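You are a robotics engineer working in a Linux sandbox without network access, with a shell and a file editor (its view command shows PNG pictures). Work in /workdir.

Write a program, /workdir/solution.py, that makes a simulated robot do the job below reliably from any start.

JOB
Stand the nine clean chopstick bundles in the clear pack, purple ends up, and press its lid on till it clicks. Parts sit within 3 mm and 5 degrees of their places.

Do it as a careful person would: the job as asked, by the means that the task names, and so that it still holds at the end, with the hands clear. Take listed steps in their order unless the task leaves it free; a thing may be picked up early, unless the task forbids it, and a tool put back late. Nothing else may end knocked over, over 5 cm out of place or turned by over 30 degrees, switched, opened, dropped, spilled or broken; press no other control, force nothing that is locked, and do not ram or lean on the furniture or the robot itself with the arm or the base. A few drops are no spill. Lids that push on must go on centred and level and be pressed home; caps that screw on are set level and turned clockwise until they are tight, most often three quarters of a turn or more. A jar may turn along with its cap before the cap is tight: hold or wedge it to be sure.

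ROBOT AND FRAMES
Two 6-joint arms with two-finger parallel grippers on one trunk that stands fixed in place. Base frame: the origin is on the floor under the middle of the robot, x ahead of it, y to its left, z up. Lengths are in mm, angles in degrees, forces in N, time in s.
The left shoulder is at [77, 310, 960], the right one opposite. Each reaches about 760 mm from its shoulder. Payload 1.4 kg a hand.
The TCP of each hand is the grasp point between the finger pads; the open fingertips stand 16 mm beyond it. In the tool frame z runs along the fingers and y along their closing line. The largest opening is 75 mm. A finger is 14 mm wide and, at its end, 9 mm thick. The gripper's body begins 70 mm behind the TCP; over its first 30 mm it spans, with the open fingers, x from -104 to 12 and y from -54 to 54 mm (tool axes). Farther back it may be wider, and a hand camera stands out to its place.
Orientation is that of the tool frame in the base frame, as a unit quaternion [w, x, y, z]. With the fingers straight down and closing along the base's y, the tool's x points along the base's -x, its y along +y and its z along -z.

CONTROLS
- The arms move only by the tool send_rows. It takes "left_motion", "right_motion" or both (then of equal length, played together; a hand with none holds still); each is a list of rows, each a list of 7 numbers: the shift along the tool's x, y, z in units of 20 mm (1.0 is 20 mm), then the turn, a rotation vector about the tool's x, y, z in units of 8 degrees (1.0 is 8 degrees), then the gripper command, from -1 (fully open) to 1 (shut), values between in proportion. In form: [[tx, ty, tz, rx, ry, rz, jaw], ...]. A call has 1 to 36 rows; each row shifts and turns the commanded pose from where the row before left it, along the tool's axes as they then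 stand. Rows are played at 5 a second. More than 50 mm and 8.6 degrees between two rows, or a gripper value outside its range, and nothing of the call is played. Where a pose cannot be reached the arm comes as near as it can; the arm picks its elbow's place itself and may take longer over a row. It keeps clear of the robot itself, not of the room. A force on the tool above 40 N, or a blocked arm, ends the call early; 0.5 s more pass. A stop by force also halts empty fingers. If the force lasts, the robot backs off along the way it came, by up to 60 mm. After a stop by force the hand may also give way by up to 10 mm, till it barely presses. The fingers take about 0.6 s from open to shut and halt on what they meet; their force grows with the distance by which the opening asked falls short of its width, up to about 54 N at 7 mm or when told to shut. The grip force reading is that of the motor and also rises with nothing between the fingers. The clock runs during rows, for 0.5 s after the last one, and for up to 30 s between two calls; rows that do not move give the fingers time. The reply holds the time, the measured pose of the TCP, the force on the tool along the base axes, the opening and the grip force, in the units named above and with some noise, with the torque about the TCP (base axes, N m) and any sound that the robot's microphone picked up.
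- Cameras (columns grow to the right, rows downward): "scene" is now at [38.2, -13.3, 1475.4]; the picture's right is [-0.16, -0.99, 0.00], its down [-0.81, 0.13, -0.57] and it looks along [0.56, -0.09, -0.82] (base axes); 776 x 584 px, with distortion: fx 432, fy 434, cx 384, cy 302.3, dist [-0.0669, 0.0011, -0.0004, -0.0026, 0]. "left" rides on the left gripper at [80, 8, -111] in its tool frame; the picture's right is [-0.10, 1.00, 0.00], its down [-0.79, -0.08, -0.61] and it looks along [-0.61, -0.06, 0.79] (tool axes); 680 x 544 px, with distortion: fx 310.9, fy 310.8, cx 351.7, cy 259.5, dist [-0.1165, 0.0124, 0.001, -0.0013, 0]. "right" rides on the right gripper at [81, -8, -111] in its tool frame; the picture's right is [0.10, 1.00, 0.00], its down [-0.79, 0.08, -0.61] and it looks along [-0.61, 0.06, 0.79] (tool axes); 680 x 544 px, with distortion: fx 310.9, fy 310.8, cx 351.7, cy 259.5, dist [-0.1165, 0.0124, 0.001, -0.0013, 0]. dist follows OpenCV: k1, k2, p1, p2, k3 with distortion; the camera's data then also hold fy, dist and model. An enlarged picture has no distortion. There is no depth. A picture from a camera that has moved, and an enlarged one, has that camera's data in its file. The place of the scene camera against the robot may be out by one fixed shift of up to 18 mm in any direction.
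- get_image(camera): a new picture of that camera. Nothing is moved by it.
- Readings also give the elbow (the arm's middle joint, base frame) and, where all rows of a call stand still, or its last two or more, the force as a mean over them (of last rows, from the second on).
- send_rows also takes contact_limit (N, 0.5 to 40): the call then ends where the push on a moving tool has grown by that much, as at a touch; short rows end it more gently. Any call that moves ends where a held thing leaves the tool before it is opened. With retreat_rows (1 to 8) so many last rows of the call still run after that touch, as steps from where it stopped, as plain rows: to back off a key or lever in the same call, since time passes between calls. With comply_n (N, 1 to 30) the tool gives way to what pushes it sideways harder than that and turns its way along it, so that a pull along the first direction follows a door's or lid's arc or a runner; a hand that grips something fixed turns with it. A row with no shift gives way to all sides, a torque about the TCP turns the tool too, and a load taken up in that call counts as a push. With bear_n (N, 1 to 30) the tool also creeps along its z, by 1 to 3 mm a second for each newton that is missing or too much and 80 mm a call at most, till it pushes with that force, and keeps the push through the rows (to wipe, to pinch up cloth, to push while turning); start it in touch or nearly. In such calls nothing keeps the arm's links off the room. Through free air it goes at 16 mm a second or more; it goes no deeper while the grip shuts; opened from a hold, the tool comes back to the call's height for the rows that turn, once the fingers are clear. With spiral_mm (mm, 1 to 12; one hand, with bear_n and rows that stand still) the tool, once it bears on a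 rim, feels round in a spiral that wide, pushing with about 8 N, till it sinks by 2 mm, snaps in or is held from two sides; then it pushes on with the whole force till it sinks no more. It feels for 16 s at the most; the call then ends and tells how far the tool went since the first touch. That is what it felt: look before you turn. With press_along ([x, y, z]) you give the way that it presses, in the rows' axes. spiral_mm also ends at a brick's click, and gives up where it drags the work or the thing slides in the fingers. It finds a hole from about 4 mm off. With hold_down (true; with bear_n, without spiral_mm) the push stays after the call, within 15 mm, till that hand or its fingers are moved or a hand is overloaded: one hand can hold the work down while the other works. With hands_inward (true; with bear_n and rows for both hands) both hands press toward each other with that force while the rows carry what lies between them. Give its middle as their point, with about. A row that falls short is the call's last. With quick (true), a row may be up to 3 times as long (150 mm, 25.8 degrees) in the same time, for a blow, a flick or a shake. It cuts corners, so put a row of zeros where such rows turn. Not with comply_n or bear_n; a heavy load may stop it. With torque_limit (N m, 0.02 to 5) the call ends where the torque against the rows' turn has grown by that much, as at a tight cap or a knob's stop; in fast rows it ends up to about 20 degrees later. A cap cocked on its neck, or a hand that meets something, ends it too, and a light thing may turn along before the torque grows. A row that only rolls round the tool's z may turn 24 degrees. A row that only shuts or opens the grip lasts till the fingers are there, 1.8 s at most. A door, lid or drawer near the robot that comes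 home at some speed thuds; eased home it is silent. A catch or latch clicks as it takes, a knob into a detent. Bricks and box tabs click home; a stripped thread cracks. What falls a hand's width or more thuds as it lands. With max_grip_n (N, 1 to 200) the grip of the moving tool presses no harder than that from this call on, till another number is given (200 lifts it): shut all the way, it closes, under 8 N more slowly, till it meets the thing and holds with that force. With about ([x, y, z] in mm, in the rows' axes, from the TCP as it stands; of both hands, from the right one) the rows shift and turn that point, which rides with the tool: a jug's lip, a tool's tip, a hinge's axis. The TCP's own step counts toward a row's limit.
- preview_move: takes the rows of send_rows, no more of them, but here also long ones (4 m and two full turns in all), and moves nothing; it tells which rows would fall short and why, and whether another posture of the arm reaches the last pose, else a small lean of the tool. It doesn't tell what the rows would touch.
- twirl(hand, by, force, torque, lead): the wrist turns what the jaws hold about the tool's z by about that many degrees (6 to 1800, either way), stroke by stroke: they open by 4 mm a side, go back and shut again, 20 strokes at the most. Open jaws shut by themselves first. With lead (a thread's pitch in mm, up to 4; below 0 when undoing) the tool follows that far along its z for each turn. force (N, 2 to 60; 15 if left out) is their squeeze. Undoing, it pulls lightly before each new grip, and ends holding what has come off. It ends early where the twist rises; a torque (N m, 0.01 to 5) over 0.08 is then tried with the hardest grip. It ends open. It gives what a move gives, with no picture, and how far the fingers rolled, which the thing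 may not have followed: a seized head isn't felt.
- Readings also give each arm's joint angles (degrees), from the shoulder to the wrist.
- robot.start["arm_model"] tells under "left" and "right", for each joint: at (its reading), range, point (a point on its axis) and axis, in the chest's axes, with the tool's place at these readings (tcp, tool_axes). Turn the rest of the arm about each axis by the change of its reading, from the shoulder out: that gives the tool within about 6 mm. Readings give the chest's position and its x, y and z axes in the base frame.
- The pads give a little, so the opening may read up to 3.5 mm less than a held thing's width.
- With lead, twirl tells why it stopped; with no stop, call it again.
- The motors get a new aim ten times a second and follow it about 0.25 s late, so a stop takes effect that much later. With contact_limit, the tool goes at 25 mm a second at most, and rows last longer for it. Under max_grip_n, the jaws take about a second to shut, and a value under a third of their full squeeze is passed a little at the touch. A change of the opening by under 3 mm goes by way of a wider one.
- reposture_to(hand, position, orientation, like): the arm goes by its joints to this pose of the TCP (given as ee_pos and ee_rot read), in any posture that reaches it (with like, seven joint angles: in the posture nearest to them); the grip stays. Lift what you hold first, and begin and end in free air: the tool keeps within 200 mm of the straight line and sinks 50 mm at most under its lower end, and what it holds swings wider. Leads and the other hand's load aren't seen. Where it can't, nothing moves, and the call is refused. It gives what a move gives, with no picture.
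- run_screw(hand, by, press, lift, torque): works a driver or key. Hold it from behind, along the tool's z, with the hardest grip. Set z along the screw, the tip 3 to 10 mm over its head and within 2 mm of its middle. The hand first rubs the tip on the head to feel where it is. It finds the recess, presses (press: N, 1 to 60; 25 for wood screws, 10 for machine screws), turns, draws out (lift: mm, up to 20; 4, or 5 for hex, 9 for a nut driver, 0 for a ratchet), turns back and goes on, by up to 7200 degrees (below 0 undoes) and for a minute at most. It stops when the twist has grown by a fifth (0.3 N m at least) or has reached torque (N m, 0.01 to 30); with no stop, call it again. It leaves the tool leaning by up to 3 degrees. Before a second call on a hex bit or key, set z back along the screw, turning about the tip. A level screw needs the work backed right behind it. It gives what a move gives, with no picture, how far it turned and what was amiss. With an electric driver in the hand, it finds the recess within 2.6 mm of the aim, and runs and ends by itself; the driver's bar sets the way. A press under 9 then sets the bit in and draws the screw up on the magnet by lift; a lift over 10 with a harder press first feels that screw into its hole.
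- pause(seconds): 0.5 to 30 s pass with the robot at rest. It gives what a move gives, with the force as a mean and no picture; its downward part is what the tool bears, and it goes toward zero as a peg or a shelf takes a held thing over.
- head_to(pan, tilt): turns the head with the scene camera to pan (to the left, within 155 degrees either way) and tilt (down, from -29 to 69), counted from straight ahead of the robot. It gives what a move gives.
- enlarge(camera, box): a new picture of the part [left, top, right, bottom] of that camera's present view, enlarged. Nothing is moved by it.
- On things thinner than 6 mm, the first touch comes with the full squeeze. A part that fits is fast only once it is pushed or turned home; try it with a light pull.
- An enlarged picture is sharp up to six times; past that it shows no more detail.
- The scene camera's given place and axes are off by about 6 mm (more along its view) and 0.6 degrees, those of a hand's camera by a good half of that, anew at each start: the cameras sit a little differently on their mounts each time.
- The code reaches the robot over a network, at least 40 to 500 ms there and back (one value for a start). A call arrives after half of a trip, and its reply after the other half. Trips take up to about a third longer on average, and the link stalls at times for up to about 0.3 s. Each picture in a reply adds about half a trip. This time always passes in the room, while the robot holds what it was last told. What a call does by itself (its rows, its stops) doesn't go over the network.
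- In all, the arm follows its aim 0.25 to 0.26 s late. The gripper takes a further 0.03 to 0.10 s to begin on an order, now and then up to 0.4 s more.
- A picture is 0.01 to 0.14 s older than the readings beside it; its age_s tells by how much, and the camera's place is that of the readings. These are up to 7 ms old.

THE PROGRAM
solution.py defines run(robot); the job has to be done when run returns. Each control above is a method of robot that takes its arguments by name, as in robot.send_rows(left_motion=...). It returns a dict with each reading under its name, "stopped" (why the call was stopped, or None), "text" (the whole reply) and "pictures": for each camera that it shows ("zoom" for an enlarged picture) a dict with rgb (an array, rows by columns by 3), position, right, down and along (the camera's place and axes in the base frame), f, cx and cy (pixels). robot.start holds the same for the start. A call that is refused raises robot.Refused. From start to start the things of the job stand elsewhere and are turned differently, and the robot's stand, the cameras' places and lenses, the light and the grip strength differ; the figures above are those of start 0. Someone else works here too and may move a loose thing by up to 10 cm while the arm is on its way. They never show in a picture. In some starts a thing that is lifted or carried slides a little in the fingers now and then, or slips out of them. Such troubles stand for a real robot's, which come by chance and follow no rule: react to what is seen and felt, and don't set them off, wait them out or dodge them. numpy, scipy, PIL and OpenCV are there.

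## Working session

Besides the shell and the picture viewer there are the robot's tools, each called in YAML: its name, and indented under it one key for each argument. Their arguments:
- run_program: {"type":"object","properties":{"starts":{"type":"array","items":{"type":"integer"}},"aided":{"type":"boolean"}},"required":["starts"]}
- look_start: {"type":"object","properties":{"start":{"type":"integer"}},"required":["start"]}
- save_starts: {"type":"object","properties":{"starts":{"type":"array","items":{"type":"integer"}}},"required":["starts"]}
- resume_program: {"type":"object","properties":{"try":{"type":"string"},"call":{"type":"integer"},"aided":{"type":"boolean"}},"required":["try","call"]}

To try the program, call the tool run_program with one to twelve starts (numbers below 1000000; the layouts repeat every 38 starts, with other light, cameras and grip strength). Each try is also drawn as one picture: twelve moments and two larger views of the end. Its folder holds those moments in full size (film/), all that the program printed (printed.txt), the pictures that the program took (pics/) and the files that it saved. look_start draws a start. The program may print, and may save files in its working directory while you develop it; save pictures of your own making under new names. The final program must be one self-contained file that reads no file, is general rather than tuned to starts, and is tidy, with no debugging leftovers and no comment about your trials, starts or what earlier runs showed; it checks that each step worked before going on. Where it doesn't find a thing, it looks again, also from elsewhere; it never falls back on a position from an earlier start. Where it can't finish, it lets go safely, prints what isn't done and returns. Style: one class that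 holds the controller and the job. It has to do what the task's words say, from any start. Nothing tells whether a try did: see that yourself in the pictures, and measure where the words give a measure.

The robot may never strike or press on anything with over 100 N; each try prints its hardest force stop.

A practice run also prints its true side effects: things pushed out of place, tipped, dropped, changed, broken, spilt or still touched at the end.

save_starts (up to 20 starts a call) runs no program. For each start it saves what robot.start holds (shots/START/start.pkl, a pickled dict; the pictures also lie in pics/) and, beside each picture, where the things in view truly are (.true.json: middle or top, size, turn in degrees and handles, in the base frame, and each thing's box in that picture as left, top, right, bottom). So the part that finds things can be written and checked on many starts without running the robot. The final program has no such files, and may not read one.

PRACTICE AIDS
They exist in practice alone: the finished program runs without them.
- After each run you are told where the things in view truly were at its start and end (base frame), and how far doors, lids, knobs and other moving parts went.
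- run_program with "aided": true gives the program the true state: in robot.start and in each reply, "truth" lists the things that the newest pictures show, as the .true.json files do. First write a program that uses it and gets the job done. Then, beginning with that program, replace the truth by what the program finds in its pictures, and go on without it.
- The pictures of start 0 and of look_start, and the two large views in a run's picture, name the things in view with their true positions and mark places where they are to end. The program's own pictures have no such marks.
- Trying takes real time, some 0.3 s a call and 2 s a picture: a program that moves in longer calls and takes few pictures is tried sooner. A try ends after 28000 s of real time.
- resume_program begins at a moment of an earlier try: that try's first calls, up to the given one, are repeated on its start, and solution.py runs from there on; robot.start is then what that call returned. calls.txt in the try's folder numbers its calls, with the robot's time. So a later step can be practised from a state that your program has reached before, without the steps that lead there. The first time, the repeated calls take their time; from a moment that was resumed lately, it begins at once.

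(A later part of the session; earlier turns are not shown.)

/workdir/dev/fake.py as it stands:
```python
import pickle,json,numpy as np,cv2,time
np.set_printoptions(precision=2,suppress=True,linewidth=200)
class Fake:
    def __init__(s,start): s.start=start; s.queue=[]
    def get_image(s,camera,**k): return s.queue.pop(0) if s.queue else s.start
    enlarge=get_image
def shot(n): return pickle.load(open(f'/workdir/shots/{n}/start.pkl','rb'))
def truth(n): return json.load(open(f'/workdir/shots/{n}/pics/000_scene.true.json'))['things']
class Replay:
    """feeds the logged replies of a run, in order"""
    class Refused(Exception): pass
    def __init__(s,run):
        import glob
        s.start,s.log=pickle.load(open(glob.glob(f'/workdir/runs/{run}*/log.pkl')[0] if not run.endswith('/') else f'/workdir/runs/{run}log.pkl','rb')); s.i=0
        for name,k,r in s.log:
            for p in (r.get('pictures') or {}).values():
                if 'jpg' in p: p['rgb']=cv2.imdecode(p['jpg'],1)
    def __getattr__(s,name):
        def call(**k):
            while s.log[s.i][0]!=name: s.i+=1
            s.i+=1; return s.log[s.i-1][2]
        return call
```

```bash
cd /workdir; cat dev/dbg.py dev/exp_h.py dev/hunt.py dev/m7.py; cat /tmp/m7.txt | tail -40; ls runs
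```

```text
import pickle, time
np.set_printoptions(precision=1, suppress=True, linewidth=200)
class Tap:
    """records every call"""
    def __init__(s, robot): s.robot=robot; s.start=robot.start; s.Refused=robot.Refused; s.n=0; s.log=[]; s.truth=robot.start.get('truth')
    def __getattr__(s, name):
        def call(**k):
            r=getattr(s.robot,name)(**k); s.n+=1; s.log.append((name,k,r))
            if r.get('truth'): s.truth=r['truth']
            return r
        return call
    def save(s):
        for name,k,r in s.log:
            for p in (r.get('pictures') or {}).values(): p['jpg']=cv2.imencode('.jpg',np.asarray(p.pop('rgb')),[1,96])[1]
        pickle.dump((s.start,s.log),open('log.pkl','wb'))
class Dbg(Packer):
    debug=[]; notes=[]; shots=0
    def say(self,*a): self.notes.append(' '.join([str(self.robot.n)]+[str(x) for x in a]))
    def flush(self): open('notes.txt','w').write('\n'.join(self.notes)+'\n')
    def picture(self,camera,around=None):
        v=super().picture(camera,around); v['rgb']=np.asarray(list(self.robot.log[-1][2]['pictures'].values())[0]['rgb']); v['n']=self.robot.n; return v
    def measure(self,views,names,*a,**k):
        before={n:self.where(n) for n in names}
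        r=super().measure(views,names,*a,**k)
        f=lambda d:' '.join('%s%d'%(k[:2],min(9,v*10)) for k,v in sorted(d.items()))
        if len(names)==1: self.say('measure',[v['camera'] for v in views],names[0],f(r[names[0]]),'moved',gap(before[names[0]],self.where(names[0])))
        else: self.say('measure',[v['camera'] for v in views],'|'.join(n[-2:].strip()+':'+''.join('%d'%min(9,v*10) for k,v in sorted(r[n].items())) for n in names))
        for v in views: cv2.imwrite('o_%03d.jpg'%v['n'],self.overlay(v,names))
        return r
    def overlay(self,view,names,file=None,k=2):
        im=cv2.resize(view['rgb'][...,::-1].copy(),None,fx=k,fy=k,interpolation=cv2.INTER_CUBIC)
        for s in self.sightings([view],names):
            for p in project(view,s['eye'],s['points']):
                cv2.circle(im,tuple(np.int32((p*k+(k-1)/2)*16).tolist()),36,(0,0,255) if s['is_line'] else (0,170,0),-1,cv2.LINE_AA,4)
        if file: cv2.imwrite(file,im)
        return im

class Notes(list):
    def append(s,d): s.P.say('  ',' '.join(str(np.round(x,2) if not isinstance(x,str) else x) for x in d))
def run(robot):
    t=Tap(robot); P=Dbg(t); P.debug=Notes(); P.debug.P=P
    try:
        P.work(); print('closed',P.closed,len(P.named('standing')))
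    except Trouble as e: print('TROUBLE',e)
    finally: P.flush(); t.save()
from fake import *
from sol import *
import sys
def rings(radius, *heights):
    return np.array([turn(Z * angle) @ [radius, 0, height] for height in heights for angle in range(0, 360, 60)])
def square(half, height):
    return np.array([turn(Z * angle) @ [half, along, height] for angle in range(0, 360, 90) for along in range(-45, 46, 15)])
def plate(xs, zs):
    return np.array([[x, 0, LID_HEIGHT + z] for x in xs for z in zs])
MARKS = {'bundle': [('purple', 2, rings(9, 85, 100, 115)), ('purple', -1, rings(7, 55, 72)), ('purple', -0.5, rings(7, 132)),
                    ('table', -3, rings(10, *range(-115, 116, 23))), ('table', 1, rings(21, *range(-100, 101, 40))), ('table', 0.3, rings(6, -134, 134))],
         'lid': [('purple', 1, plate((-24, -8, 8, 24), (4, 12, 30))), ('purple', -1, np.vstack([plate((-38, 38), (5, 17, 29)), plate((-20, 0, 20), (-10, 44))])),
                 ('purple', 2, square(52, 6)), ('purple', -1, square(52, 22)), ('purple', -1, square(52, -10))]}
SPOT={'bundle':Z*100,'lid':Z*(LID_HEIGHT+17)}
def attitudes(kind):
    if kind=='bundle':
        return np.array([pointing(h,d) for d in (0,6,-6,12,-12,*range(-90,-12,8),*range(18,60,8)) for h in np.arange(0,360,6/max(np.cos(np.radians(d)),.1))])
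    return np.array([pointing(h,d,r) for d,rolls in ((-90,(0,)),(0,(0,90))) for r in rolls for h in range(0,360,8)])
class H(Packer):
    def __init__(s): s.random=np.random.default_rng(0); s.debug=[]
    def fix(self, view):
        eye=view['eye']
        pixels = project(view, eye, carry(self.where('pack'), grid((-130, 290), (-350, 350), 0)[::23]))
        red, dark = sample(view['red'], pixels), sample(view['dark'], pixels)
        bare = red < np.nanpercentile(red, 50)
        other = np.maximum((view['red'] - np.median(red[bare])) / 0.05, (np.median(dark[bare]) - view['dark']) / 0.25)
        return dict(view, table=np.float32(np.clip(1.5 - other, 0, 1)), purple=np.clip(view['purple'],0,0.5))
    def likeness(self, views, kind, poses):
        total=0
        for layer,weight,points in MARKS[kind]:
            points=carry(poses,points)
            for view in views:
                total=total+weight*np.nan_to_num(sample(view[layer],project(view,view['eye'],points)),nan=0.1).mean(1)
        return total
    def spots(self,views,count=40):
        pack=self.where('pack')[:3,3]
        points=np.moveaxis(np.mgrid[-260:330:6,-460:440:6,6:380:6],0,-1)+pack
        value=sum(np.nan_to_num(sample(cv2.GaussianBlur(view['purple'],(0,0),2),project(view,view['eye'],points)),nan=0.1) for view in views)
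        peaks=value==ndimage.maximum_filter(value,5)
        points=points[peaks][np.argsort(-value[peaks])[:300]]
        return points[clearance(points,self.solids(without=SIGN))>0][:count]
    def hunt(self,views,kind,spots):
        turns=attitudes(kind); found=[]
        seeds=[]
        for spot in spots:
            poses=pose(spot-turns@SPOT[kind],turns)
            poses=poses[carry(poses,cloud(thing_solids(kind,pose()))[::7])[...,2].min(1)>TABLE-14]
            if len(poses):
                value=self.likeness(views,kind,poses); seeds+=[(value[i],poses[i]) for i in value.argsort()[-2:]]
        for value,T in sorted(seeds,key=lambda s:-s[0])[:24]:
            for spread in (1,1,.7,.5,.3,.2):
                poses=T@nudge(self.random.normal(size=(80,6))*np.linspace(0,spread,80)[:,None]*[5,5,5,3,3,3])
                values=self.likeness(views,kind,poses); T=poses[values.argmax()]
            found.append((values.max(),T))
        return sorted(found,key=lambda f:-f[0])
def load(r,k):
    D=pickle.load(open(f'/workdir/runs/023_start{r}/drops.pkl','rb'))[k]
    P=H(); P.__dict__.update(D[0]['P']); truth={}
    for d in D:
        for t in d['truth']: truth[tuple(t['centre'])]=t
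    views=[P.fix(dict(d,**layers(cv2.imdecode(d['jpg'],1)))) for d in D]
    for n in list(P.things):
        if P.things[n]['kind'] not in('pack','standing'): del P.things[n]
    pk=P.where('pack')[:3,3]; off=pk-[round((pk[0]-35)/50)*50+35,round(pk[1]/50)*50,740]
    return P,views,[t for t in truth.values() if 'bundle' in t['name'] and not(t['centre'][2]==872) or 'lid' in t['name']],off
def one(a):
    r,k=map(int,a.split(':')); P,views,truth,off=load(r,k); t0=time.time(); views=[views[0]]+views[4:]; out=[a]
    spots=P.spots(views); np.set_printoptions(precision=0)
    for kind in('bundle','lid'):
        kept=[]; T0=[t for t in truth if kind in t['name']]; o=[]
        for v,T in P.hunt(views,kind,spots):
            if any(norm(T[:3,3]-U[:3,3])<18 for U in kept): continue
            kept.append(T); c=carry(T,Z*(82 if kind=='lid' else 0))-off; t=min(T0,key=lambda t:norm(c-t['centre'])); e=c-t['centre']
            o.append('%.1f%s'%(v,'X' if norm(e)>15 else '(%d,%d,%d|%d)'%(*e.round(),round(min(abs(np.degrees(np.arccos(T[2,2]))-x) for x in (t.get('tilt',0),180-t.get('tilt',0)))))))
        out+=['\n  ',kind,len(T0),*o[:13 if kind=='bundle' else 3]]
    print(*out,'%.0fs'%(time.time()-t0),flush=True)
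if __name__=='__main__':
    for a in sys.argv[1:] or '77:4 79:0 80:4 84:0 84:1 84:2 84:3 88:0 89:4 99:0 107:0'.split(): one(a)
# arm parameters against the truth, wide priors
from fake import *
import sys,copy,glob
from sol import *
from multiprocessing import Pool
WIDE=[2,2,2,4,4,4]+[0.1,0.1,0.2,0.4]+[20]*3+[2]*3
def go(run):
    rp=Replay(run+'/'); P=Packer(rp); P.debug=[]
    P.take(rp.send_rows()); P.take(rp.head_to()); P.find_pack(); P.survey()
    seen=[P.where(n) for n in P.named('bundle')]; fits={s:[] for s in SIGN}
    for s in SIGN: P.restart(s,WIDE)
    for i,(n,k,r) in enumerate(rp.log,1):
        if n=='send_rows': P.take(r)
        if not(n=='get_image' and k['camera'] in SIGN): continue
        side=k['camera']
        if P.opening[side]<30: continue
        q=joints(side,P.read[side])[0]
        if any(norm(q-f[0])<12 for f in fits[side]): continue
        rp.i=i-1; v=P.picture(side); P.things={}
        for j,t in enumerate(r['truth']):
            c=np.array(t['centre'])
            if t['name']=='chopstick bundle' and c[2]<754:
                T=min(seen,key=lambda T:norm((T[:3,3]-c)*[.3,1,1])); h=t['yaw']+90
                if norm(T[:3,3]-c)>30: continue
                if np.cos(np.radians(h))*T[0,2]<0: h+=180
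                P.note('b%d'%j,'bundle',lying(c,h),(.3,.3,.3,.1,.1,.3))
            elif t['name']=='chopstick bundle' and c[2]>860 and t['tilt']<10: P.note('b%d'%j,'standing',pose(c))
            elif t['name']=='clear lid' and 820<c[2]<824: P.note('lid','lid',pose([*c[:2],TABLE],turn(Z*t['yaw'])),(.3,.3,.3,.1,.1,.3))
            elif t['name']=='clear pack' : P.note('pack','pack',pose([*c[:2],TABLE]),(.3,.3,.3,.1,.1,.3))
        names=P.resting()
        if not names: continue
        P.restart(side+' play',[.6]*3+[.15]*3); s0,c0=P.state.copy(),P.cover.copy(); best=None
        for trial in range(1 if len(fits[side])>3 else 3):
            P.state,P.cover=s0.copy(),c0.copy()
            sh=P.measure([v],names,(8,5,3,2,2),rough=True); f=[x for d in sh.values() for x in d.values()]
            if f and(best is None or np.sum(f)>best[0]): best=(np.sum(f),np.mean(f),len(f),P.state.copy(),P.cover.copy())
        if best and best[1]>0.68 and best[2]>=3: P.state,P.cover=best[3:]; fits[side].append((q,best[1],best[2]))
        else: P.state,P.cover=s0,c0
    out={s:(P.state[P.slot[s]],P.cover[np.ix_(P.slot[s],P.slot[s])],fits[s]) for s in SIGN}
    np.set_printoptions(precision=1)
    for s in SIGN: print(run,s[0],len(fits[s]),out[s][0][:6],out[s][0][10:],flush=True)
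    return out
if __name__=='__main__':
    runs=[f.split('/')[2] for f in sorted(glob.glob('../runs/02[13]_*/log.pkl'))]
    pickle.dump(dict(zip(runs,Pool(2).map(go,runs,1))),open('m7.pkl','wb'))
021_start43 l 8 [ 0.5  0.6 -0.8 -1.1 -2.9  5.8] [-7.1 -1.  -1.2 -0.1 -1.2  0.5]
021_start43 r 8 [ 0.  -0.1  0.6  4.5  0.2  3.3] [21.1 -4.  -2.4 -0.1 -0.7  0.2]
021_start39 l 6 [-0.1  0.9 -0.  -1.2  1.1  1.2] [-3.6 -0.2  1.7 -0.1 -1.6 -0.3]
021_start39 r 7 [-0.  -0.4 -0.1 -6.8  0.5 -0.8] [-27.5  -2.    4.9   0.3  -0.5  -0. ]
021_start49 l 7 [ 0.2  0.8 -0.6  1.1 -0.5 -2.3] [ 2.   0.9 -2.5 -0.1 -1.3  0.1]
021_start49 r 6 [ 0.  -0.   0.4 -0.7 -0.6  0.7] [-1.6  0.8 -2.8 -0.1 -1.3  0. ]
021_start46 l 9 [ 0.   0.3 -0.7  0.4  0.   0.2] [-0.9 -1.2  0.7 -0.  -0.8  0.1]
021_start46 r 8 [ 0.4 -1.1  0.6 -3.5 -3.9  0.8] [-11.1   6.    1.5   0.2  -0.4   0.3]
021_start53 l 3 [-0.3 -0.5 -0.   4.1  3.3 -1.7] [16.3 -4.5 -4.2  0.1 -0.5 -0.3]
021_start53 r 4 [ 0.1 -0.4  0.2  0.2  0.4  0.7] [ 3.5 -4.5  1.8  0.  -1.   0. ]
021_start57 l 8 [ 0.3  0.3 -0.1  0.4 -2.   3.2] [ 1.2  0.3 -0.3  0.  -1.1  0.4]
021_start57 r 6 [-0.1  0.5 -0.3  1.6  0.2 -1.1] [ 4.9  2.2 -4.5 -0.2 -1.  -0. ]
021_start62 l 7 [ 0.1  0.   0.1 -1.7 -0.1 -0.9] [-6.9 -0.   1.1  0.3 -1.1 -0. ]
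021_start62 r 6 [-0.1 -0.6  0.3  2.8 -0.2 -1.6] [13.2  4.5 -6.4 -0.4 -0.6 -0. ]
003_start0
004_start0
005_start0
005_start10
005_start14
005_start2
006_start0
006_start2
007_start1
007_start21
007_start26
007_start27
007_start33
007_start37
007_start4
007_start9
008_start26
009_start0
010_start0
011_start0
012_start27
013_start0
013_start21
013_start23
013_start27
013_start29
013_start30
013_start33
013_start34
013_start7
013_start9
014_start0
015_start0
015_start4
016_start0
017_start4
018_start4
019_start4
020_start4
021_start39
021_start43
021_start46
021_start49
021_start53
021_start57
021_start62
021_start66
022_start39
023_start107
023_start77
023_start79
023_start80
023_start84
023_start88
023_start89
023_start99
024_start77
025_start77
```

```bash
cd /workdir; ps aux | grep python | head; cat /tmp/m7.txt | wc -l; cat dev/fake.py dev/exp_m.py dev/calls.py dev/mont.py dev/dropview.py; ls runs/023_start77 runs/021_start43 | head -80
```

```text
agent     6195  0.0  0.0   4320  2636 ?        S    14:44   0:00 grep python
14
import pickle,json,numpy as np,cv2,time
np.set_printoptions(precision=2,suppress=True,linewidth=200)
class Fake:
    def __init__(s,start): s.start=start; s.queue=[]
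    def get_image(s,camera,**k): return s.queue.pop(0) if s.queue else s.start
    enlarge=get_image
def shot(n): return pickle.load(open(f'/workdir/shots/{n}/start.pkl','rb'))
def truth(n): return json.load(open(f'/workdir/shots/{n}/pics/000_scene.true.json'))['things']
class Replay:
    """feeds the logged replies of a run, in order"""
    class Refused(Exception): pass
    def __init__(s,run):
        import glob
        s.start,s.log=pickle.load(open(glob.glob(f'/workdir/runs/{run}*/log.pkl')[0] if not run.endswith('/') else f'/workdir/runs/{run}log.pkl','rb')); s.i=0
        for name,k,r in s.log:
            for p in (r.get('pictures') or {}).values():
                if 'jpg' in p: p['rgb']=cv2.imdecode(p['jpg'],1)
    def __getattr__(s,name):
        def call(**k):
            while s.log[s.i][0]!=name: s.i+=1
            s.i+=1; return s.log[s.i-1][2]
        return call

import copy
class Notes(list):
    def append(s,d): s.P.say('  ',' '.join(str(np.round(x,2) if not isinstance(x,str) else x) for x in d))
class Dropped(Exception): pass
class Dropper(Dbg):
    left=None
    def play(s,paths,**k):
        for side,path in paths.items():
            for name in s.held_by(side):
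                if s.left is None or s.jaw[side]<0.9: continue
                c=np.array([(T@s.held(name))[:3,3] for T in [s.command[side]]+list(path)]); d=np.cumsum(norm(np.diff(c,axis=0),axis=1))
                if d[-1]>s.left:
                    i=int(np.searchsorted(d,s.left)); rows=[]
                    for j,T in enumerate(path[:i+3]):
                        rows.append([*map(float,gap(s.command[side],T)/([20]*3+[8]*3)),1. if j<i else -0.3]); s.command[side]=T
                    for f in range(0,len(rows),36): s.take(s.robot.send_rows(**{side+'_motion':rows[f:f+36]}))
                    s.jaw[side]=-0.3; s.left=None; s.say('DROP',name,c[i]-s.where('pack')[:3,3],(path[i]@s.held(name))[:3,2]); del s.things[name]
                    s.command[side]=s.read[side]; s.grip(side,50); s.shift(side,Z*50); raise Dropped
                s.left-=d[-1]
        super().play(paths,**k)
    def keep(s,v): 
        return dict({k:v[k] for k in ('camera','pose','focal','centre','dist','n')},jpg=cv2.imencode('.jpg',v['rgb'],[1,97])[1],truth=s.robot.truth,eye=s.eye(v),
                    P=copy.deepcopy({k:getattr(s,k) for k in ('state','cover','slot','things','read','opening','lens','filler','tilt')}))
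    def look(s):
        for side in SIGN: s.park(side)
        s.whole=s.picture('scene'); out=[s.keep(s.whole)]; truth=s.robot.truth; pack=s.where('pack')
        for y in (-290,0,290): out.append(s.keep(s.picture('scene',carry(pack,[[-170,y-190,0],[290,y+190,0]]))))
        for side in SIGN:
            target=carry(pack,[30,150*SIGN[side],30])
            for headings,dips in (((-15,-30),(65,55,45)),((-70,-55),(50,40))):
                for T in itertools.islice(s.vantages(side,target,np.multiply(headings,SIGN[side]),dips,(340,300)),1):
                    s.travel(side,T); out.append(s.keep(s.picture(side)))
            s.park(side)
        return out,truth
def run(robot):
    t=Tap(robot); P=Dropper(t); P.debug=Notes(); P.debug.P=P; data=[]; rng=np.random.default_rng(int(abs(robot.start['left_ee_pos'][0])*10))
    try:
        P.prepare(); first=rng.choice([0,0,1,3,5])
        while len(P.named('standing'))<first: P.fill()
        for k in range(5):
            P.left=rng.uniform(80,850) if k<4 else rng.uniform(60,500)
            try:
                while True: P.fill() if k<4 else P.close()
            except Dropped: pass
            except Trouble as e:
                print('T',k,e)
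                for side in SIGN:
                    for name in P.held_by(side): del P.things[name]
                    P.grip(side,50); P.shift(side,Z*40)
            out,truth=P.look(); data.append(out)
            B=[x for x in truth if x['name']=='chopstick bundle']; high=[x for x in B if x['centre'][2]>756 and x.get('tilt',0)>10]
            for name in P.named('bundle'):
                c=P.where(name)[:3,3]
                if min(norm(c-x['centre']) for x in B)>7 or any(norm((c-x['centre'])[:2])<130 for x in high): P.things[name]['kind']='spoilt'
    except Trouble as e: print('TROUBLE',e)
    finally: P.flush(); pickle.dump(data,open('drops.pkl','wb')); t.save()
from fake import *
from sol import *
import sys
st,log=pickle.load(open(f'../runs/{sys.argv[1]}/log.pkl','rb'))
a,b=int(sys.argv[2]),int(sys.argv[3]) if len(sys.argv)>3 else None
for i,(n,k,r) in list(enumerate(log,1))[a:b]:
    if n in('get_image','enlarge'): print(i,n,k); continue
    sides=[s for s in SIGN if s+'_motion' in k] or list(SIGN); o=[]
    for s in sides:
        T=pose(r[s+'_ee_pos'],Rotation.from_quat(np.roll(r[s+'_ee_rot'],-1)).as_matrix())
        o+=[s[0],len(k.get(s+'_motion',[])),np.round(T[:3,3],1).tolist(),'q',joints(s,T)[0].round().astype(int).tolist(),'w',r[s+'_gripper_width'],'F',r[s+'_wrist_force']]
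    x={a:b for a,b in k.items() if 'motion' not in a}
    ex=[l for l in r['text'].split('\n') if not l.startswith(('left_','right_','chest','head','time','left joints','right joints'))]
    print(i,'%.0fs'%r['time'],*o,x or '',*ex)
import sys,cv2,numpy as np
def mont(files,out,cols=2,w=776):
    ims=[]
    for f in files:
        im=cv2.imread(f) if isinstance(f,str) else f
        h=int(w*0.76); s=min(w/im.shape[1],h/im.shape[0])
        im=cv2.resize(im,None,fx=s,fy=s,interpolation=cv2.INTER_AREA if s<1 else cv2.INTER_CUBIC)
        c=np.zeros((h,w,3),np.uint8); c[:im.shape[0],:im.shape[1]]=im[:h,:w]
        if isinstance(f,str): cv2.putText(c,'/'.join(f.split('/')[-3::2])[-30:],(4,16),0,0.5,(0,255,255),1)
        ims.append(c)
    while len(ims)%cols: ims.append(np.zeros_like(ims[0]))
    cv2.imwrite(out,np.vstack([np.hstack(ims[i:i+cols]) for i in range(0,len(ims),cols)]))
if __name__=='__main__':
    mont(sys.argv[3:],'/workdir/pics/m.png',int(sys.argv[1]),int(sys.argv[2]))
import pickle,cv2,sys,numpy as np
from mont import mont
ims=[]
for a in sys.argv[3:]:
    r,k,v=a.split(':'); d=pickle.load(open(f'/workdir/runs/023_start{r}/drops.pkl','rb'))[int(k)][int(v)]
    im=cv2.imdecode(d['jpg'],1)[...,::-1].copy()
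    if int(v)==0: im=im[130:480,130:600].copy()
    cv2.putText(im,a,(4,16),0,0.6,(0,255,255),2); ims.append(im)
mont(ims,'/workdir/pics/m.png',int(sys.argv[1]),int(sys.argv[2]))
runs/021_start43:
calls.txt
film
film.png
log.pkl
notes.txt
o_004.jpg
o_006.jpg
o_007.jpg
o_008.jpg
o_009.jpg
o_011.jpg
o_013.jpg
o_016.jpg
o_018.jpg
o_021.jpg
o_028.jpg
o_030.jpg
o_039.jpg
o_041.jpg
o_050.jpg
o_052.jpg
o_060.jpg
o_061.jpg
o_079.jpg
o_086.jpg
o_088.jpg
o_096.jpg
o_097.jpg
o_116.jpg
o_123.jpg
o_125.jpg
o_134.jpg
o_136.jpg
o_146.jpg
o_147.jpg
o_167.jpg
o_177.jpg
o_179.jpg
o_187.jpg
o_190.jpg
o_199.jpg
o_200.jpg
o_214.jpg
o_215.jpg
o_230.jpg
o_231.jpg
o_246.jpg
o_247.jpg
o_267.jpg
o_275.jpg
o_277.jpg
o_285.jpg
o_287.jpg
o_295.jpg
o_296.jpg
o_315.jpg
o_322.jpg
o_324.jpg
o_331.jpg
o_332.jpg
o_351.jpg
o_360.jpg
o_362.jpg
o_370.jpg
o_371.jpg
o_386.jpg
o_387.jpg
o_407.jpg
o_416.jpg
o_418.jpg
o_426.jpg
o_428.jpg
o_436.jpg
o_437.jpg
o_451.jpg
o_452.jpg
o_472.jpg
o_480.jpg
o_482.jpg
```

View /workdir/start0/pics/000_scene.png

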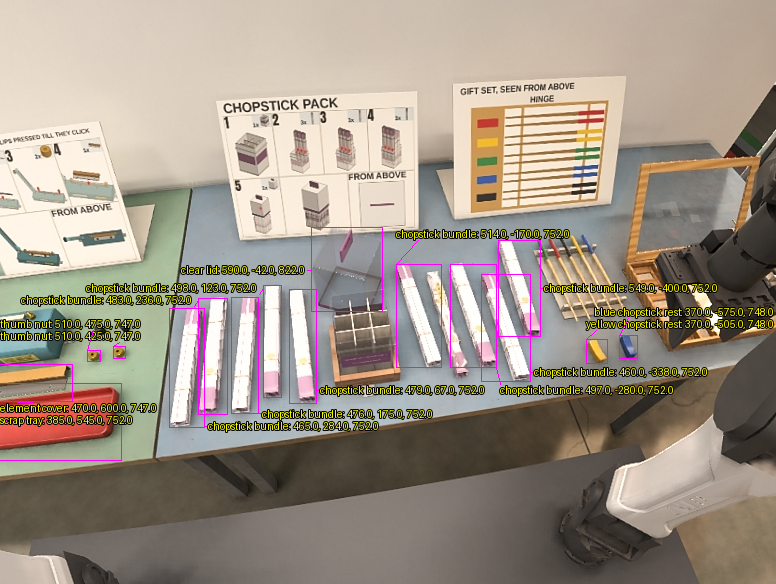

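```bash
cd /workdir; for d in runs/021_* runs/023_*; do echo "== $d"; head -c 900 $d/printed.txt; done; ls runs/021_start43 | grep -v '^o_'
```

```text
== runs/021_start39
Setback: a bundle is not where it was.
Setback: a bundle is not where it was.
Setback: a move was stopped: stopped in row 9 (right hand): the arm was blocked; the commanded pose is now the measured one.
Setback: a bundle is not where it was.
Setback: a bundle is not where it was.
Setback: a bundle is not where it was.
Setback: a bundle is not where it was.
Setback: a bundle is not where it was.
closed False 8
== runs/021_start43
Setback: a move was stopped: stopped in row 3 (left hand): the arm was blocked; the commanded pose is now the measured one.
Setback: a move was stopped: stopped in row 3 (left hand): the arm was blocked; the commanded pose is now the measured one.
Setback: a move was stopped: stopped in row 3 (left hand): the arm was blocked; the commanded pose is now the measured one.
Setback: a move was stopped: stopped in row 3 (left hand): the arm was blocked; the commanded pose is now the measured one.
Setback: a move was stopped: stopped in row 3 (left hand): the arm was blocked; the commanded pose is now the measured one.
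Setback: a move was stopped: stopped in row 3 (left hand): the arm was blocked; the commanded pose is now the measured one.
Setback: a move was stopped: stopped in row 3 (left hand): the arm was blocked; the commanded pose is now the measured one.
Setback: a move was stopped: sto== runs/021_start46
Setback: the lid is not where it was.
Setback: the lid is not where it was.
Setback: the lid is not where it was.
Setback: the lid is not where it was.
Setback: the lid is not where it was.
Setback: the lid is not where it was.
Setback: the lid is not where it was.
Setback: the lid is not where it was.
closed False 9
== runs/021_start49
closed True 9
== runs/021_start53
Setback: the bundle is not seen in the hand.
TROUBLE a move was stopped: stopped in row 1 (left hand): the held thing left the tool; the commanded pose is now the measured one
== runs/021_start57
Setback: the lid is not seen in the hand.
Setback: a move was stopped: stopped in row 1 (left hand): the held thing left the tool; the commanded pose is now the measured one.
Setback: the lid is not seen in the hand.
Setback: the lid is not seen in the hand.
Setback: the lid is not seen in the hand.
Setback: the lid is not seen in the hand.
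Setback: the lid is not seen in the hand.
Setback: the lid is not seen in the hand.
closed False 9
== runs/021_start62
Setback: a move was stopped: stopped in row 17 (left hand): the held thing left the tool; the commanded pose is now the measured one.
Setback: no clean bundle is found.
Setback: no clean bundle is found.
Setback: no clean bundle is found.
Setback: no clean bundle is found.
Setback: no clean bundle is found.
Setback: no clean bundle is found.
Setback: no clean bundle is found.
closed False 8
== runs/021_start66
Setback: a bundle is not where it was.
Setback: a bundle is not where it was.
Setback: a bundle is not where it was.
Setback: no clean bundle is found.
Setback: no clean bundle is found.
Setback: no clean bundle is found.
Setback: no clean bundle is found.
Setback: no clean bundle is found.
closed False 8
== runs/023_start107
T 1 no clean bundle is found
T 2 no clean bundle is found
T 3 no clean bundle is found
T 4 the lid is not where it was
== runs/023_start77
T 0 a bundle is not where it was
T 1 a bundle is not where it was
T 2 a bundle is not where it was
T 3 a bundle is not where it was
== runs/023_start79
T 1 no clean bundle is found
T 2 no clean bundle is found
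T 3 no clean bundle is found
T 4 the lid is not where it was
== runs/023_start80
T 1 no clean bundle is found
T 2 no clean bundle is found
T 3 no clean bundle is found
== runs/023_start84
T 4 the lid is not where it was
== runs/023_start88
T 1 no clean bundle is found
T 2 no clean bundle is found
T 3 no clean bundle is found
T 4 the lid is not where it was
== runs/023_start89
T 1 no clean bundle is found
T 2 no clean bundle is found
T 3 no clean bundle is found
== runs/023_start99
T 1 no clean bundle is found
T 2 no clean bundle is found
T 3 no clean bundle is found
T 4 the lid is not where it was
calls.txt
film
film.png
log.pkl
notes.txt
pics
printed.txt
solution.py
```

```bash
cd /workdir; cat dev/kinsim.py dev/kinlid.py dev/exp_g.py dev/exp_n.py dev/m6.py
```

```text
from fake import *
from sol import *
def layout(n):
    T=truth(n); B=[t for t in T if t['name']=='chopstick bundle']; L=[t for t in T if t['name']=='clear lid'][0]
    py=round((B[4]['centre'][1]-340)/50)*50
    px={0:435,2:435,3:485,4:435,6:385,7:485,9:485,10:435,11:435,13:485,15:435,16:335,17:485,18:435,21:485,22:435,24:435,26:485,29:485,30:435,32:485,33:485}.get(n) or [t for t in T if t['name']=='clear pack'][0]['centre'][0]
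    return (px,py),[(b['centre'][:2],b['yaw']+90+180*near) for b,near in zip(B,[1,1,0,1,0,0,1,0,1])],(L['centre'][:2],L['yaw'])
class Kin:
    class Refused(Exception): pass
    def __init__(s,n):
        s.start=shot(n); s.T={k:pose(s.start[k+'_ee_pos'],Rotation.from_quat(np.roll(s.start[k+'_ee_rot'],-1)).as_matrix()) for k in SIGN}; s.w={k:75 for k in SIGN}; s.rows=0; s.calls=0; s.low=99; s.thing=25
    def reply(s):
        r={'stopped':None,'text':''}
        for k in SIGN: r[k+'_ee_pos']=s.T[k][:3,3]; r[k+'_ee_rot']=np.roll(Rotation.from_matrix(s.T[k][:3,:3]).as_quat(),1); r[k+'_gripper_width']=s.w[k]; r[k+'_wrist_force']=[0,0,0]
        return r
    def head_to(s,**k): return s.reply()
    def send_rows(s,**a):
        s.calls+=1
        for k in SIGN:
            for row in a.get(k+'_motion',[]):
                v=np.array(row[:6])*([20]*3+[8]*3); assert norm(v[:3])<50 and norm(v[3:])<8.6,v
                s.T[k]=s.T[k]@nudge(v); s.w[k]=max((1-row[6])*37.5,s.thing); s.rows+=1; s.low=min(s.low,joints(k,s.T[k])[1])
        return s.reply()
class KP(Packer):
    debug=[]
    def picture(s,*a,**k): return None
    def measure(s,views,names,*a,**k): return {n:dict({'near rim':1.},sides=1.,ends=1.,band=1.,tab=1.,cuff=1.,body=1.,foot=1.) for n in names}
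    def stands(s): return True
    way=0; risk=0; trace=[]
    def play(s,paths,**k):
        for side,path in paths.items():
            for name in s.held_by(side):
                c=np.array([(T@s.held(name))[:3,3] for T in [s.command[side]]+list(path)]); d=norm(np.diff(c,axis=0),axis=1)
                s.way+=d.sum(); s.risk+=d@s.peril(c[1:]); s.trace.append(c-s.where('pack')[:3,3])
        super().play(paths,**k)
    def hand(s,side,read=None): return s.read[side] if read is None else read
    def load(s,n):
        p,B,L=layout(n); s.note('pack','pack',pose([*p,TABLE]))
        for i,(c,h) in enumerate(B): s.note('bundle %d'%i,'bundle',lying(c,h))
        s.note('spoilt','spoilt',lying(np.add(p,[48,-174]),0)); s.note('lid','lid',pose([*L[0],TABLE],turn(Z*L[1])))
        s.play({side: sweep(side, [joints(side, T)[0] for T in (s.command[side], s.parking(side))]) for side in SIGN})
def one(n):
        R=Kin(n); P=KP(R); P.load(n); P.choose_filler(); s=SIGN[P.filler]; t=time.time(); P.debug.clear(); P.trace.clear(); hands=''
        try:
            for side in SIGN: P.calibrate(side)
            while len(P.named('standing'))<9:
                k=len(P.named('standing')); was=any(map(P.held_by,SIGN)); P.fill(); h=[x for sd in SIGN for x in P.held_by(sd)]
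                if h: hands+='+' if was else ' '+P.things[h[0]]['hand'][0]+'%d'%inv(P.held(h[0]))[2,3]
        except Trouble as e: print('TROUBLE',e)
        print(n,layout(n)[0],P.filler,P.tilt,hands,'low',round(R.low),'rows',R.rows,R.calls,'%.0fs'%(time.time()-t),'way %.1f risk %.1f'%(P.way/1e3,P.risk/1e3),[d[1] for d in P.debug if isinstance(d,tuple) and d[0]=='meet'],flush=True)
        pickle.dump((P.trace,P.debug),open(f'/tmp/trace{n}.pkl','wb'))
if __name__=='__main__':
    import sys
    from multiprocessing import Pool
    Pool(2).map(one,list(map(int,sys.argv[1:])),1)
from kinsim import *
def one(n):
    R=Kin(n); P=KP(R); P.load(n); P.choose_filler(); s=SIGN[P.filler]; t=time.time(); o=[n,layout(n)[0],P.filler[0],P.closing_dips(),'yaw',layout(n)[2][1]]
    for b in P.named('bundle'): del P.things[b]
    for i,c in enumerate(itertools.product((31,0,-31),repeat=2)): P.note('cell %d'%i,'standing',P.where('pack')@pose([*c,132]))
    P.look_at_lid=lambda:0; g0=P.lid_grip
    def lg(T):
        r=g0(T); o.append('%s tw%d dip%d op%d'%(r[0][0],r[1],np.degrees(np.arcsin(-r[2][2,2])),r[3])); R.thing=56 if r[3]==75 else 4; return r
    P.lid_grip=lg
    try:
        for k in range(3):
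            P.pick_lid()
            if P.things['lid']['ready']: break
            P.move_lid(); o.append((P.where('lid')[:2,3]-P.where('pack')[:2,3]).round())
    except Trouble as e: o+=['TROUBLE',e]
    print(*o,'%.0fs'%(time.time()-t),flush=True)
if __name__=='__main__':
    import sys
    from multiprocessing import Pool
    Pool(2).map(one,list(map(int,sys.argv[1:])) or range(38),1)
def resume(robot,run):
    t=Tap(robot); P=Dbg.__new__(Dbg); P.__dict__.update(pickle.load(open('/workdir/runs/%s/state.pkl'%run,'rb'))); P.robot=t; P.heard=''; P.closed=False; P.take(robot.start)
    P.whole=P.picture('scene'); return t,P
def dump(P,t):
    if P.debug: P.say(*['\n    '+' '.join(str(np.round(x,1) if not isinstance(x,str) else x) for x in d) for d in P.debug]); P.debug.clear()
def tr(t):
    return [(x['name'][6:],x['centre'],x['yaw'],x['tilt'],x['foot_top_z']) for x in t.truth or [] if x['name'] in('clear lid',)]
def run(robot):
    t,P=resume(robot,'015_start4')
    try:
        P.pick_lid(); P.say('picked',P.opening,tr(t))
        P.put_lid_on(); P.debug[:]=P.debug[-8:]; dump(P,t); side=P.filler
        def z(): P.lid_view(100); P.say('zoom',P.lid_over_pack(),P.reply[side+'_wrist_force'],tr(t))
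        for off in [(2,0),(-2,0),(0,2),(0,-2),(4,0),(-4,0),(0,4),(0,-4),(0,0)]:
            P.shift(side, Z * (45 + PACK_RIM - P.lid_over_pack()[2]), 6)
            P.doubt('lid', [1.5, 0.5, 1.5, 0.5, 1.5, 0.5])
            P.measure([P.lid_view(175)], ['lid']); P.say('up',P.lid_over_pack(),tr(t))
            P.say(off,P.sink_lid(LID_SEAT+4,off)); P.debug[:]=P.debug[-4:]; dump(P,t); z()
        P.press_lid()
    except Trouble as e: print('TROUBLE',e)
    finally: dump(P,t); P.flush(); t.save()

def run(robot):
    t=Tap(robot); t.start=pickle.load(open('/workdir/runs/023_start77/log.pkl','rb'))[0]; P=Dbg(t); P.take(robot.start); P.command=dict(P.read); side='right'; P.jaw[side]=0.
    def go(q): P.play({side:sweep(side,[joints(side,P.command[side])[0],np.array(q,float)])})
    try:
        P.picture(side)
        for s in (0.5,1,3): P.take(t.pause(seconds=s)); P.picture(side)
        for q in ([30,50,52,65,-8,22],[30,40,65,62,-8,22],[30,30,78,59,-8,22],[30,20,90,57,-8,22],[30,40,65,62,-8,22],[30,58,47,62,-8,22],[30,58,47,42,-8,22],[30,58,47,75,-8,22]):
            go(q); P.picture(side); P.take(t.pause(seconds=2)); P.picture(side)
    except Trouble as e: print('TROUBLE',e)
    finally: P.flush(); t.save()
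from fake import *
import sys
from sol import *
np.set_printoptions(precision=2)
rp=Replay(sys.argv[1]+'/'); P=Packer(rp); P.debug=[]
m0=P.measure
def m(views,names,*a,**k):
    side=views[0]['camera']
    if side in SIGN:
        e0=gap(P.read[side],P.hand(side)); T,S=P.linearise(lambda:P.hand(side),[side,side+' play']); sd=np.degrees(np.sqrt(np.diag(S@P.cover@S.T))[3:])
    r=m0(views,names,*a,**k)
    if side in SIGN:
        print(rp.i,side,joints(side,P.read[side])[0].round(),'pred',e0,'sd',sd,'\n    post',gap(P.read[side],P.hand(side)),'\n    state',P.state[P.slot[side]],P.state[P.slot[side+' camera']],'\n   ','|'.join(n[-2:].strip()+':'+''.join('%d'%min(9,v*10) for k,v in sorted(r[n].items())) for n in names))
    return r
P.measure=m
P.prepare()
try: P.fill()
except Trouble as e: print(e)
print(P.state[P.slot['scene']], P.where('pack')[:3,3])
```

```bash
cd /workdir; cat /tmp/m7.txt | tail -18; grep -n -B4 -A3 TROUBLE runs/021_start66/notes.txt | head -50 | cut -c1-220; tail -45 runs/021_start43/notes.txt | head -5 | cut -c1-200
```

```text
021_start46 l 9 [ 0.   0.3 -0.7  0.4  0.   0.2] [-0.9 -1.2  0.7 -0.  -0.8  0.1]
021_start46 r 8 [ 0.4 -1.1  0.6 -3.5 -3.9  0.8] [-11.1   6.    1.5   0.2  -0.4   0.3]
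021_start53 l 3 [-0.3 -0.5 -0.   4.1  3.3 -1.7] [16.3 -4.5 -4.2  0.1 -0.5 -0.3]
021_start53 r 4 [ 0.1 -0.4  0.2  0.2  0.4  0.7] [ 3.5 -4.5  1.8  0.  -1.   0. ]
021_start57 l 8 [ 0.3  0.3 -0.1  0.4 -2.   3.2] [ 1.2  0.3 -0.3  0.  -1.1  0.4]
021_start57 r 6 [-0.1  0.5 -0.3  1.6  0.2 -1.1] [ 4.9  2.2 -4.5 -0.2 -1.  -0. ]
021_start62 l 7 [ 0.1  0.   0.1 -1.7 -0.1 -0.9] [-6.9 -0.   1.1  0.3 -1.1 -0. ]
021_start62 r 6 [-0.1 -0.6  0.3  2.8 -0.2 -1.6] [13.2  4.5 -6.4 -0.4 -0.6 -0. ]
021_start66 l 6 [-0.   0.5 -0.7  0.6  1.3 -1.6] [-1.6 -0.6 -4.8 -0.3 -1.4 -0. ]
021_start66 r 9 [ 0.1  0.4  0.   0.4 -1.2  1. ] [ 0.2  4.3 -7.7 -0.  -1.3 -0. ]
023_start107 l 5 [-0.2 -0.4 -0.5 -0.9  1.3  1.1] [-6.6 -1.5 -2.6  0.1 -0.6 -0.3]
023_start107 r 7 [ 0.  -0.  -0.5 -1.7 -1.3  2.2] [-9.5  0.9 -1.   0.  -0.6  0.1]
023_start77 l 4 [-0.  -0.6  0.8 -1.7  1.1  1.1] [-4.7 -3.7  5.   0.8 -0.7  0. ]
023_start77 r 4 [ 0.5 -0.1  1.1 -7.7  0.7  0. ] [-28.2 -10.7   4.1  -0.1  -1.4   0.5]
023_start79 l 5 [-0.5 -0.5  0.4 -2.1  3.2  2.1] [-6.2 -3.9  0.5  0.1 -0.7 -0.5]
023_start79 r 4 [-0.1 -0.1  0.7  0.5 -0.4 -0.1] [ 2.8  2.8 -3.6  0.1 -1.4 -0.1]
023_start80 l 3 [-0.1 -0.3  0.8 -1.1  0.9 -1.5] [-1.6 -2.3 -4.7 -0.1 -1.4 -0.1]
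023_start80 r 6 [-0.1  0.1  0.1  4.2 -0.1 -2.1] [18.5  3.5 -5.1 -0.2 -1.2 -0.2]
17-71    foot [ -0.2  -0.7 108.4]
18-73    deep [ 0.1 -0.4 46.4]
19-77    stands 0.49 0.1
20-79 measure ['right'] ck:|1:|2:|3:|4:99|5:|6:299|7:39|8:|id:876
21:79    TROUBLE a bundle is not where it was
22-84 measure ['scene', 'scene', 'scene'] ck:9|0:999|1:999|2:999|3:899|4:969|5:699|6:999|7:185
23-85 measure ['scene'] lid fa9 ta7 moved [-3.4 -1.7 -0.   0.   0.  -0.1]
24-86    stands 0.09 0.08
--
40-165    foot [  0.5   0.7 110.7]
41-167    deep [ 0.9 -0.2 45.9]
42-171    stands 0.66 0.08
43-173 measure ['right'] ck:|2:|3:00|4:|5:9|6:997|id:99
44:173    TROUBLE a bundle is not where it was
45-178 measure ['scene', 'scene', 'scene'] ck:9|0:999|1:999|2:969|3:699|4:999|6:185
46-179 measure ['scene'] lid fa8 ta9 moved [-2.1 -3.7 -0.  -0.  -0.   5.1]
47-180    stands -0.05 0.12
--
72-307    foot [  0.3  -0.7 110.6]
73-309    deep [-0.6  0.5 46.8]
74-313    stands 0.49 0.11
75-315 measure ['right'] ck:|2:|3:399|4:998|id:89
76:315    TROUBLE a bundle is not where it was
77-320 measure ['scene', 'scene', 'scene'] ck:9|0:969|1:699|2:999|4:285
78-321 measure ['scene'] lid fa8 ta9 moved [-0.1 -1.9 -0.  -0.  -0.   5. ]
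79-322    stands 0.06 0.1
--
106-460    foot [  1.   -0.2 136.4]
107-461    foot [ -1.1  -0.5 109.6]
108-463    deep [-0.1  0.1 46. ]
109-467    stands 0.5 0.08
110:467    TROUBLE no clean bundle is found
111-471 measure ['scene', 'scene', 'scene'] ck:9|0:185
112-472 measure ['scene'] lid fa9 ta9 moved [-0.1 -2.1 -0.  -0.  -0.1  5.3]
113-473    stands 0.09 0.09
114:473    TROUBLE no clean bundle is found
115-477 measure ['scene', 'scene', 'scene'] ck:9|0:185
116-478 measure ['scene'] lid fa8 ta9 moved [-0.3 -2.  -0.  -0.  -0.   5.2]
117-479    stands 0.08 0.09
118:479    TROUBLE no clean bundle is found
119-483 measure ['scene', 'scene', 'scene'] ck:9|0:285
120-484 measure ['scene'] lid fa9 ta9 moved [-0.3 -2.  -0.  -0.  -0.   5.2]
121-485    stands 0.09 0.09
122:485    TROUBLE no clean bundle is found
123-489 measure ['scene', 'scene', 'scene'] ck:9|0:185
124-490 measure ['scene'] lid fa8 ta9 moved [-0.2 -2.  -0.  -0.  -0.   5.1]
125-491    stands 0.09 0.08
126:491    TROUBLE no clean bundle is found
127-495 measure ['scene', 'scene', 'scene'] ck:9|0:185
128-496 measure ['scene'] lid fa9 ta9 moved [-0.2 -2.1 -0.  -0.  -0.   5.3]
722    press [-10.3   0.9   0.9   0.2  -1.2   2.1] [-0.6  0.6 12.9] 
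723    press [-10.2   0.5   1.3   0.2  -1.1   2. ] [-0.9  0.5 14.8] 
724    press [-10.4   0.8   1.1   0.   -1.1   1.7] [-0.9  1.  16.1] 
725    press [-9.8  0.3  1.8  0.  -1.1  1.5] [-1.4  0.9 18.4] 
726    press [-10.    0.6   1.4  -0.1  -1.2   1.3] [-2.1  2.3 20.3] 
```

```bash
cd /workdir; grep -n -A45 "measure \['left'\] lid" runs/021_start43/notes.txt | head -62 | cut -c1-150
```

```text
107:511 measure ['left'] lid fa8 ne9 ta5 moved [-3.6  1.9  0.   0.   0.  -0.1]
108:513 measure ['left'] lid ta6 moved [-0.3  0.8  0.  -0.  -0.   0.4]
109-521 measure ['left', 'scene'] lid ne9 ta7 moved [-1.4 -0.5 -0.4 -0.2 -0.4  0. ]
110-522    rim [ -0.4   0.2 298.3] [ 0.4  1.2 -1.2] 0
111-523    rim [ -0.2  -1.2 294.2] [ 0.2  1.  -0.7] 5
112-524    rim [ -0.8   0.2 291.9] [ 0.3  0.5 -0.5] 5
113-525    rim [ -1.2  -0.5 286.5] [-0.3  0.2 -0. ] 10
114-526    rim [ -0.7  -0.4 280.7] [-0.3  0.1 -0.1] 5
115-527    rim [  0.   -1.  277.7] [-0.3  0.3 -0.1] 5
116-528    rim [ -1.5   0.8 271.1] [-0.4 -0.3  0.2] 5
117-529    rim [  0.7  -0.3 266.4] [-0.3  0.1 -0.1] 5
118-530    rim [  1.2   0.5 261.3] [-0.2 -0.1 -0.1] 5
119-531    rim [ -0.8   1.1 253.4] [ 0.1 -0.3  0.5] 5
120-532    rim [  0.3  -0.3 250. ] [ 0.  -0.2  0. ] 5
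121-533    rim [  0.4  -0.6 244.2] [0.1 0.1 0. ] 5
122-534    rim [  0.    0.1 240.2] [0.1 0.1 0. ] 5
123-535    rim [  0.4  -0.3 236.9] [ 0.1  0.1 -0.2] 5
124-536    rim [ -0.6  -0.1 216.2] [ 0.1  0.2 -0.3] 20
125-537    rim [  0.8  -0.5 198. ] [ 0.1  0.2 -0.4] 20
126-538    rim [ -1.    1.3 176.2] [-0.1 -0.4  0.3] 20
127-539    rim [  1.5  -1.4 173.6] [-0.1  0.3 -0.4] 5
128-540    rim [  0.5  -0.9 167.5] [-0.1  0.2 -0.2] 10
129-541    rim [  1.3  -0.4 162.6] [-0.1  0.2 -0.2] 5
130-542 measure ['scene'] lid ne9 ta6 moved [ 1.3 -0.6  0.3 -0.1 -0.1  0. ]
131-542    rim [  1.9   0.9 162.9] [-0.   0.1 -0.4] 0
132-543    rim [ -1.    1.8 158.4] [ 0.1 -0.2  0.1] 5
133-544    rim [ -0.2   1.2 152.5] [ 0.1 -0.3  0.2] 5
134-545    rim [  1.6  -0.2 152.5] [ 0.1  0.1 -0.3] 5
135-546    rim [  2.1  -1.1 152.8] [ 0.1  0.4 -0.7] 10
136-547    rim [  2.5  -3.1 153.1] [-0.   1.1 -1.2] 15
137-548    rim [  2.6  -3.5 153.2] [-0.   1.5 -1.3] 20
138-550 measure ['scene'] lid ne9 ta6 moved [ 0.9 -0.4 -0.1 -0.1  0.   0.1]
139-550    rim [ -9.    6.1 158.1] [ 0.2 -1.5  2.2] 0
140-551    rim [ -0.9   1.6 164.3] [-0.  -0.6  0.5] 5
141-552    rim [  3.5  -2.1 166.6] [ 0.1  0.2 -0.6] 10
142-553    rim [  0.8  -0.6 160.5] [ 0.1  0.1 -0.3] 15
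143-554    rim [ -0.1  -0.1 156.3] [ 0.1  0.1 -0.3] 20
144-556 measure ['scene'] lid ne9 ta7 moved [-0.1 -0.4 -0.2 -0.2  0.   0.1]
145-556    rim [ -1.6   1.  176.6] [ 0.1 -0.7  0.9] 0
146-557    rim [ -0.4  -0.3 176.4] [ 0.2 -0.3  0.2] 5
147-558    rim [ -2.7  -0.  171.8] [ 0.1 -0.2  0.4] 10
148-559    rim [ -3.4   0.5 169.7] [-0.1 -0.2  0.2] 5
149-560    rim [ -1.3  -1.1 170.8] [-0.1  0.3 -0.5] 10
150-561    rim [ -1.2  -0.5 168.6] [ 0.1  0.3 -0.6] 15
151-562    rim [ -2.9   0.7 162.9] [-0.   0.2 -0.5] 5
152-563    rim [ -2.9   0.1 158.6] [-0.1  0.2 -0.1] 5
153-564    rim [ -1.7  -0.9 154. ] [-0.   0.2 -0.2] 5
```

```bash
cd /workdir; head -8 runs/021_start66/notes.txt | cut -c1-200; cd dev; python3 mont.py 2 700 ../runs/021_start66/o_006.jpg ../runs/021_start66/o_007.jpg ../runs/021_start66/o_008.jpg ../runs/021_start66/o_079.jpg
```

```text
4 measure ['scene'] pack gr9 moved [ 5.9 -2.6 -0.  -0.   0.   0.2]
8 measure ['scene', 'scene', 'scene'] ck:9|0:899|1:999|2:999|3:999|4:899|5:969|6:999|7:799|8:999|9:185
9 measure ['scene'] lid fa9 ta7 moved [-3.2 -1.6 -0.   0.   0.  -0.2]
11 measure ['left'] ck:9|0:999|1:99|2:999|3:899|4:|5:999|6:99|7:|8:9|id:990
13 measure ['left'] ck:8|0:999|1:98|2:999|3:999|4:|5:|6:|7:|8:|id:893
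16 measure ['right'] ck:9|0:9|1:|2:79|3:8|4:579|5:9|6:399|7:199|8:999|id:96
18 measure ['right'] ck:8|0:|1:|2:|3:|4:599|5:|6:699|7:798|8:97|id:994
21 measure ['right'] ck:9|0:99|1:|2:99|3:999|4:|5:|6:|7:|8:|id:991
```

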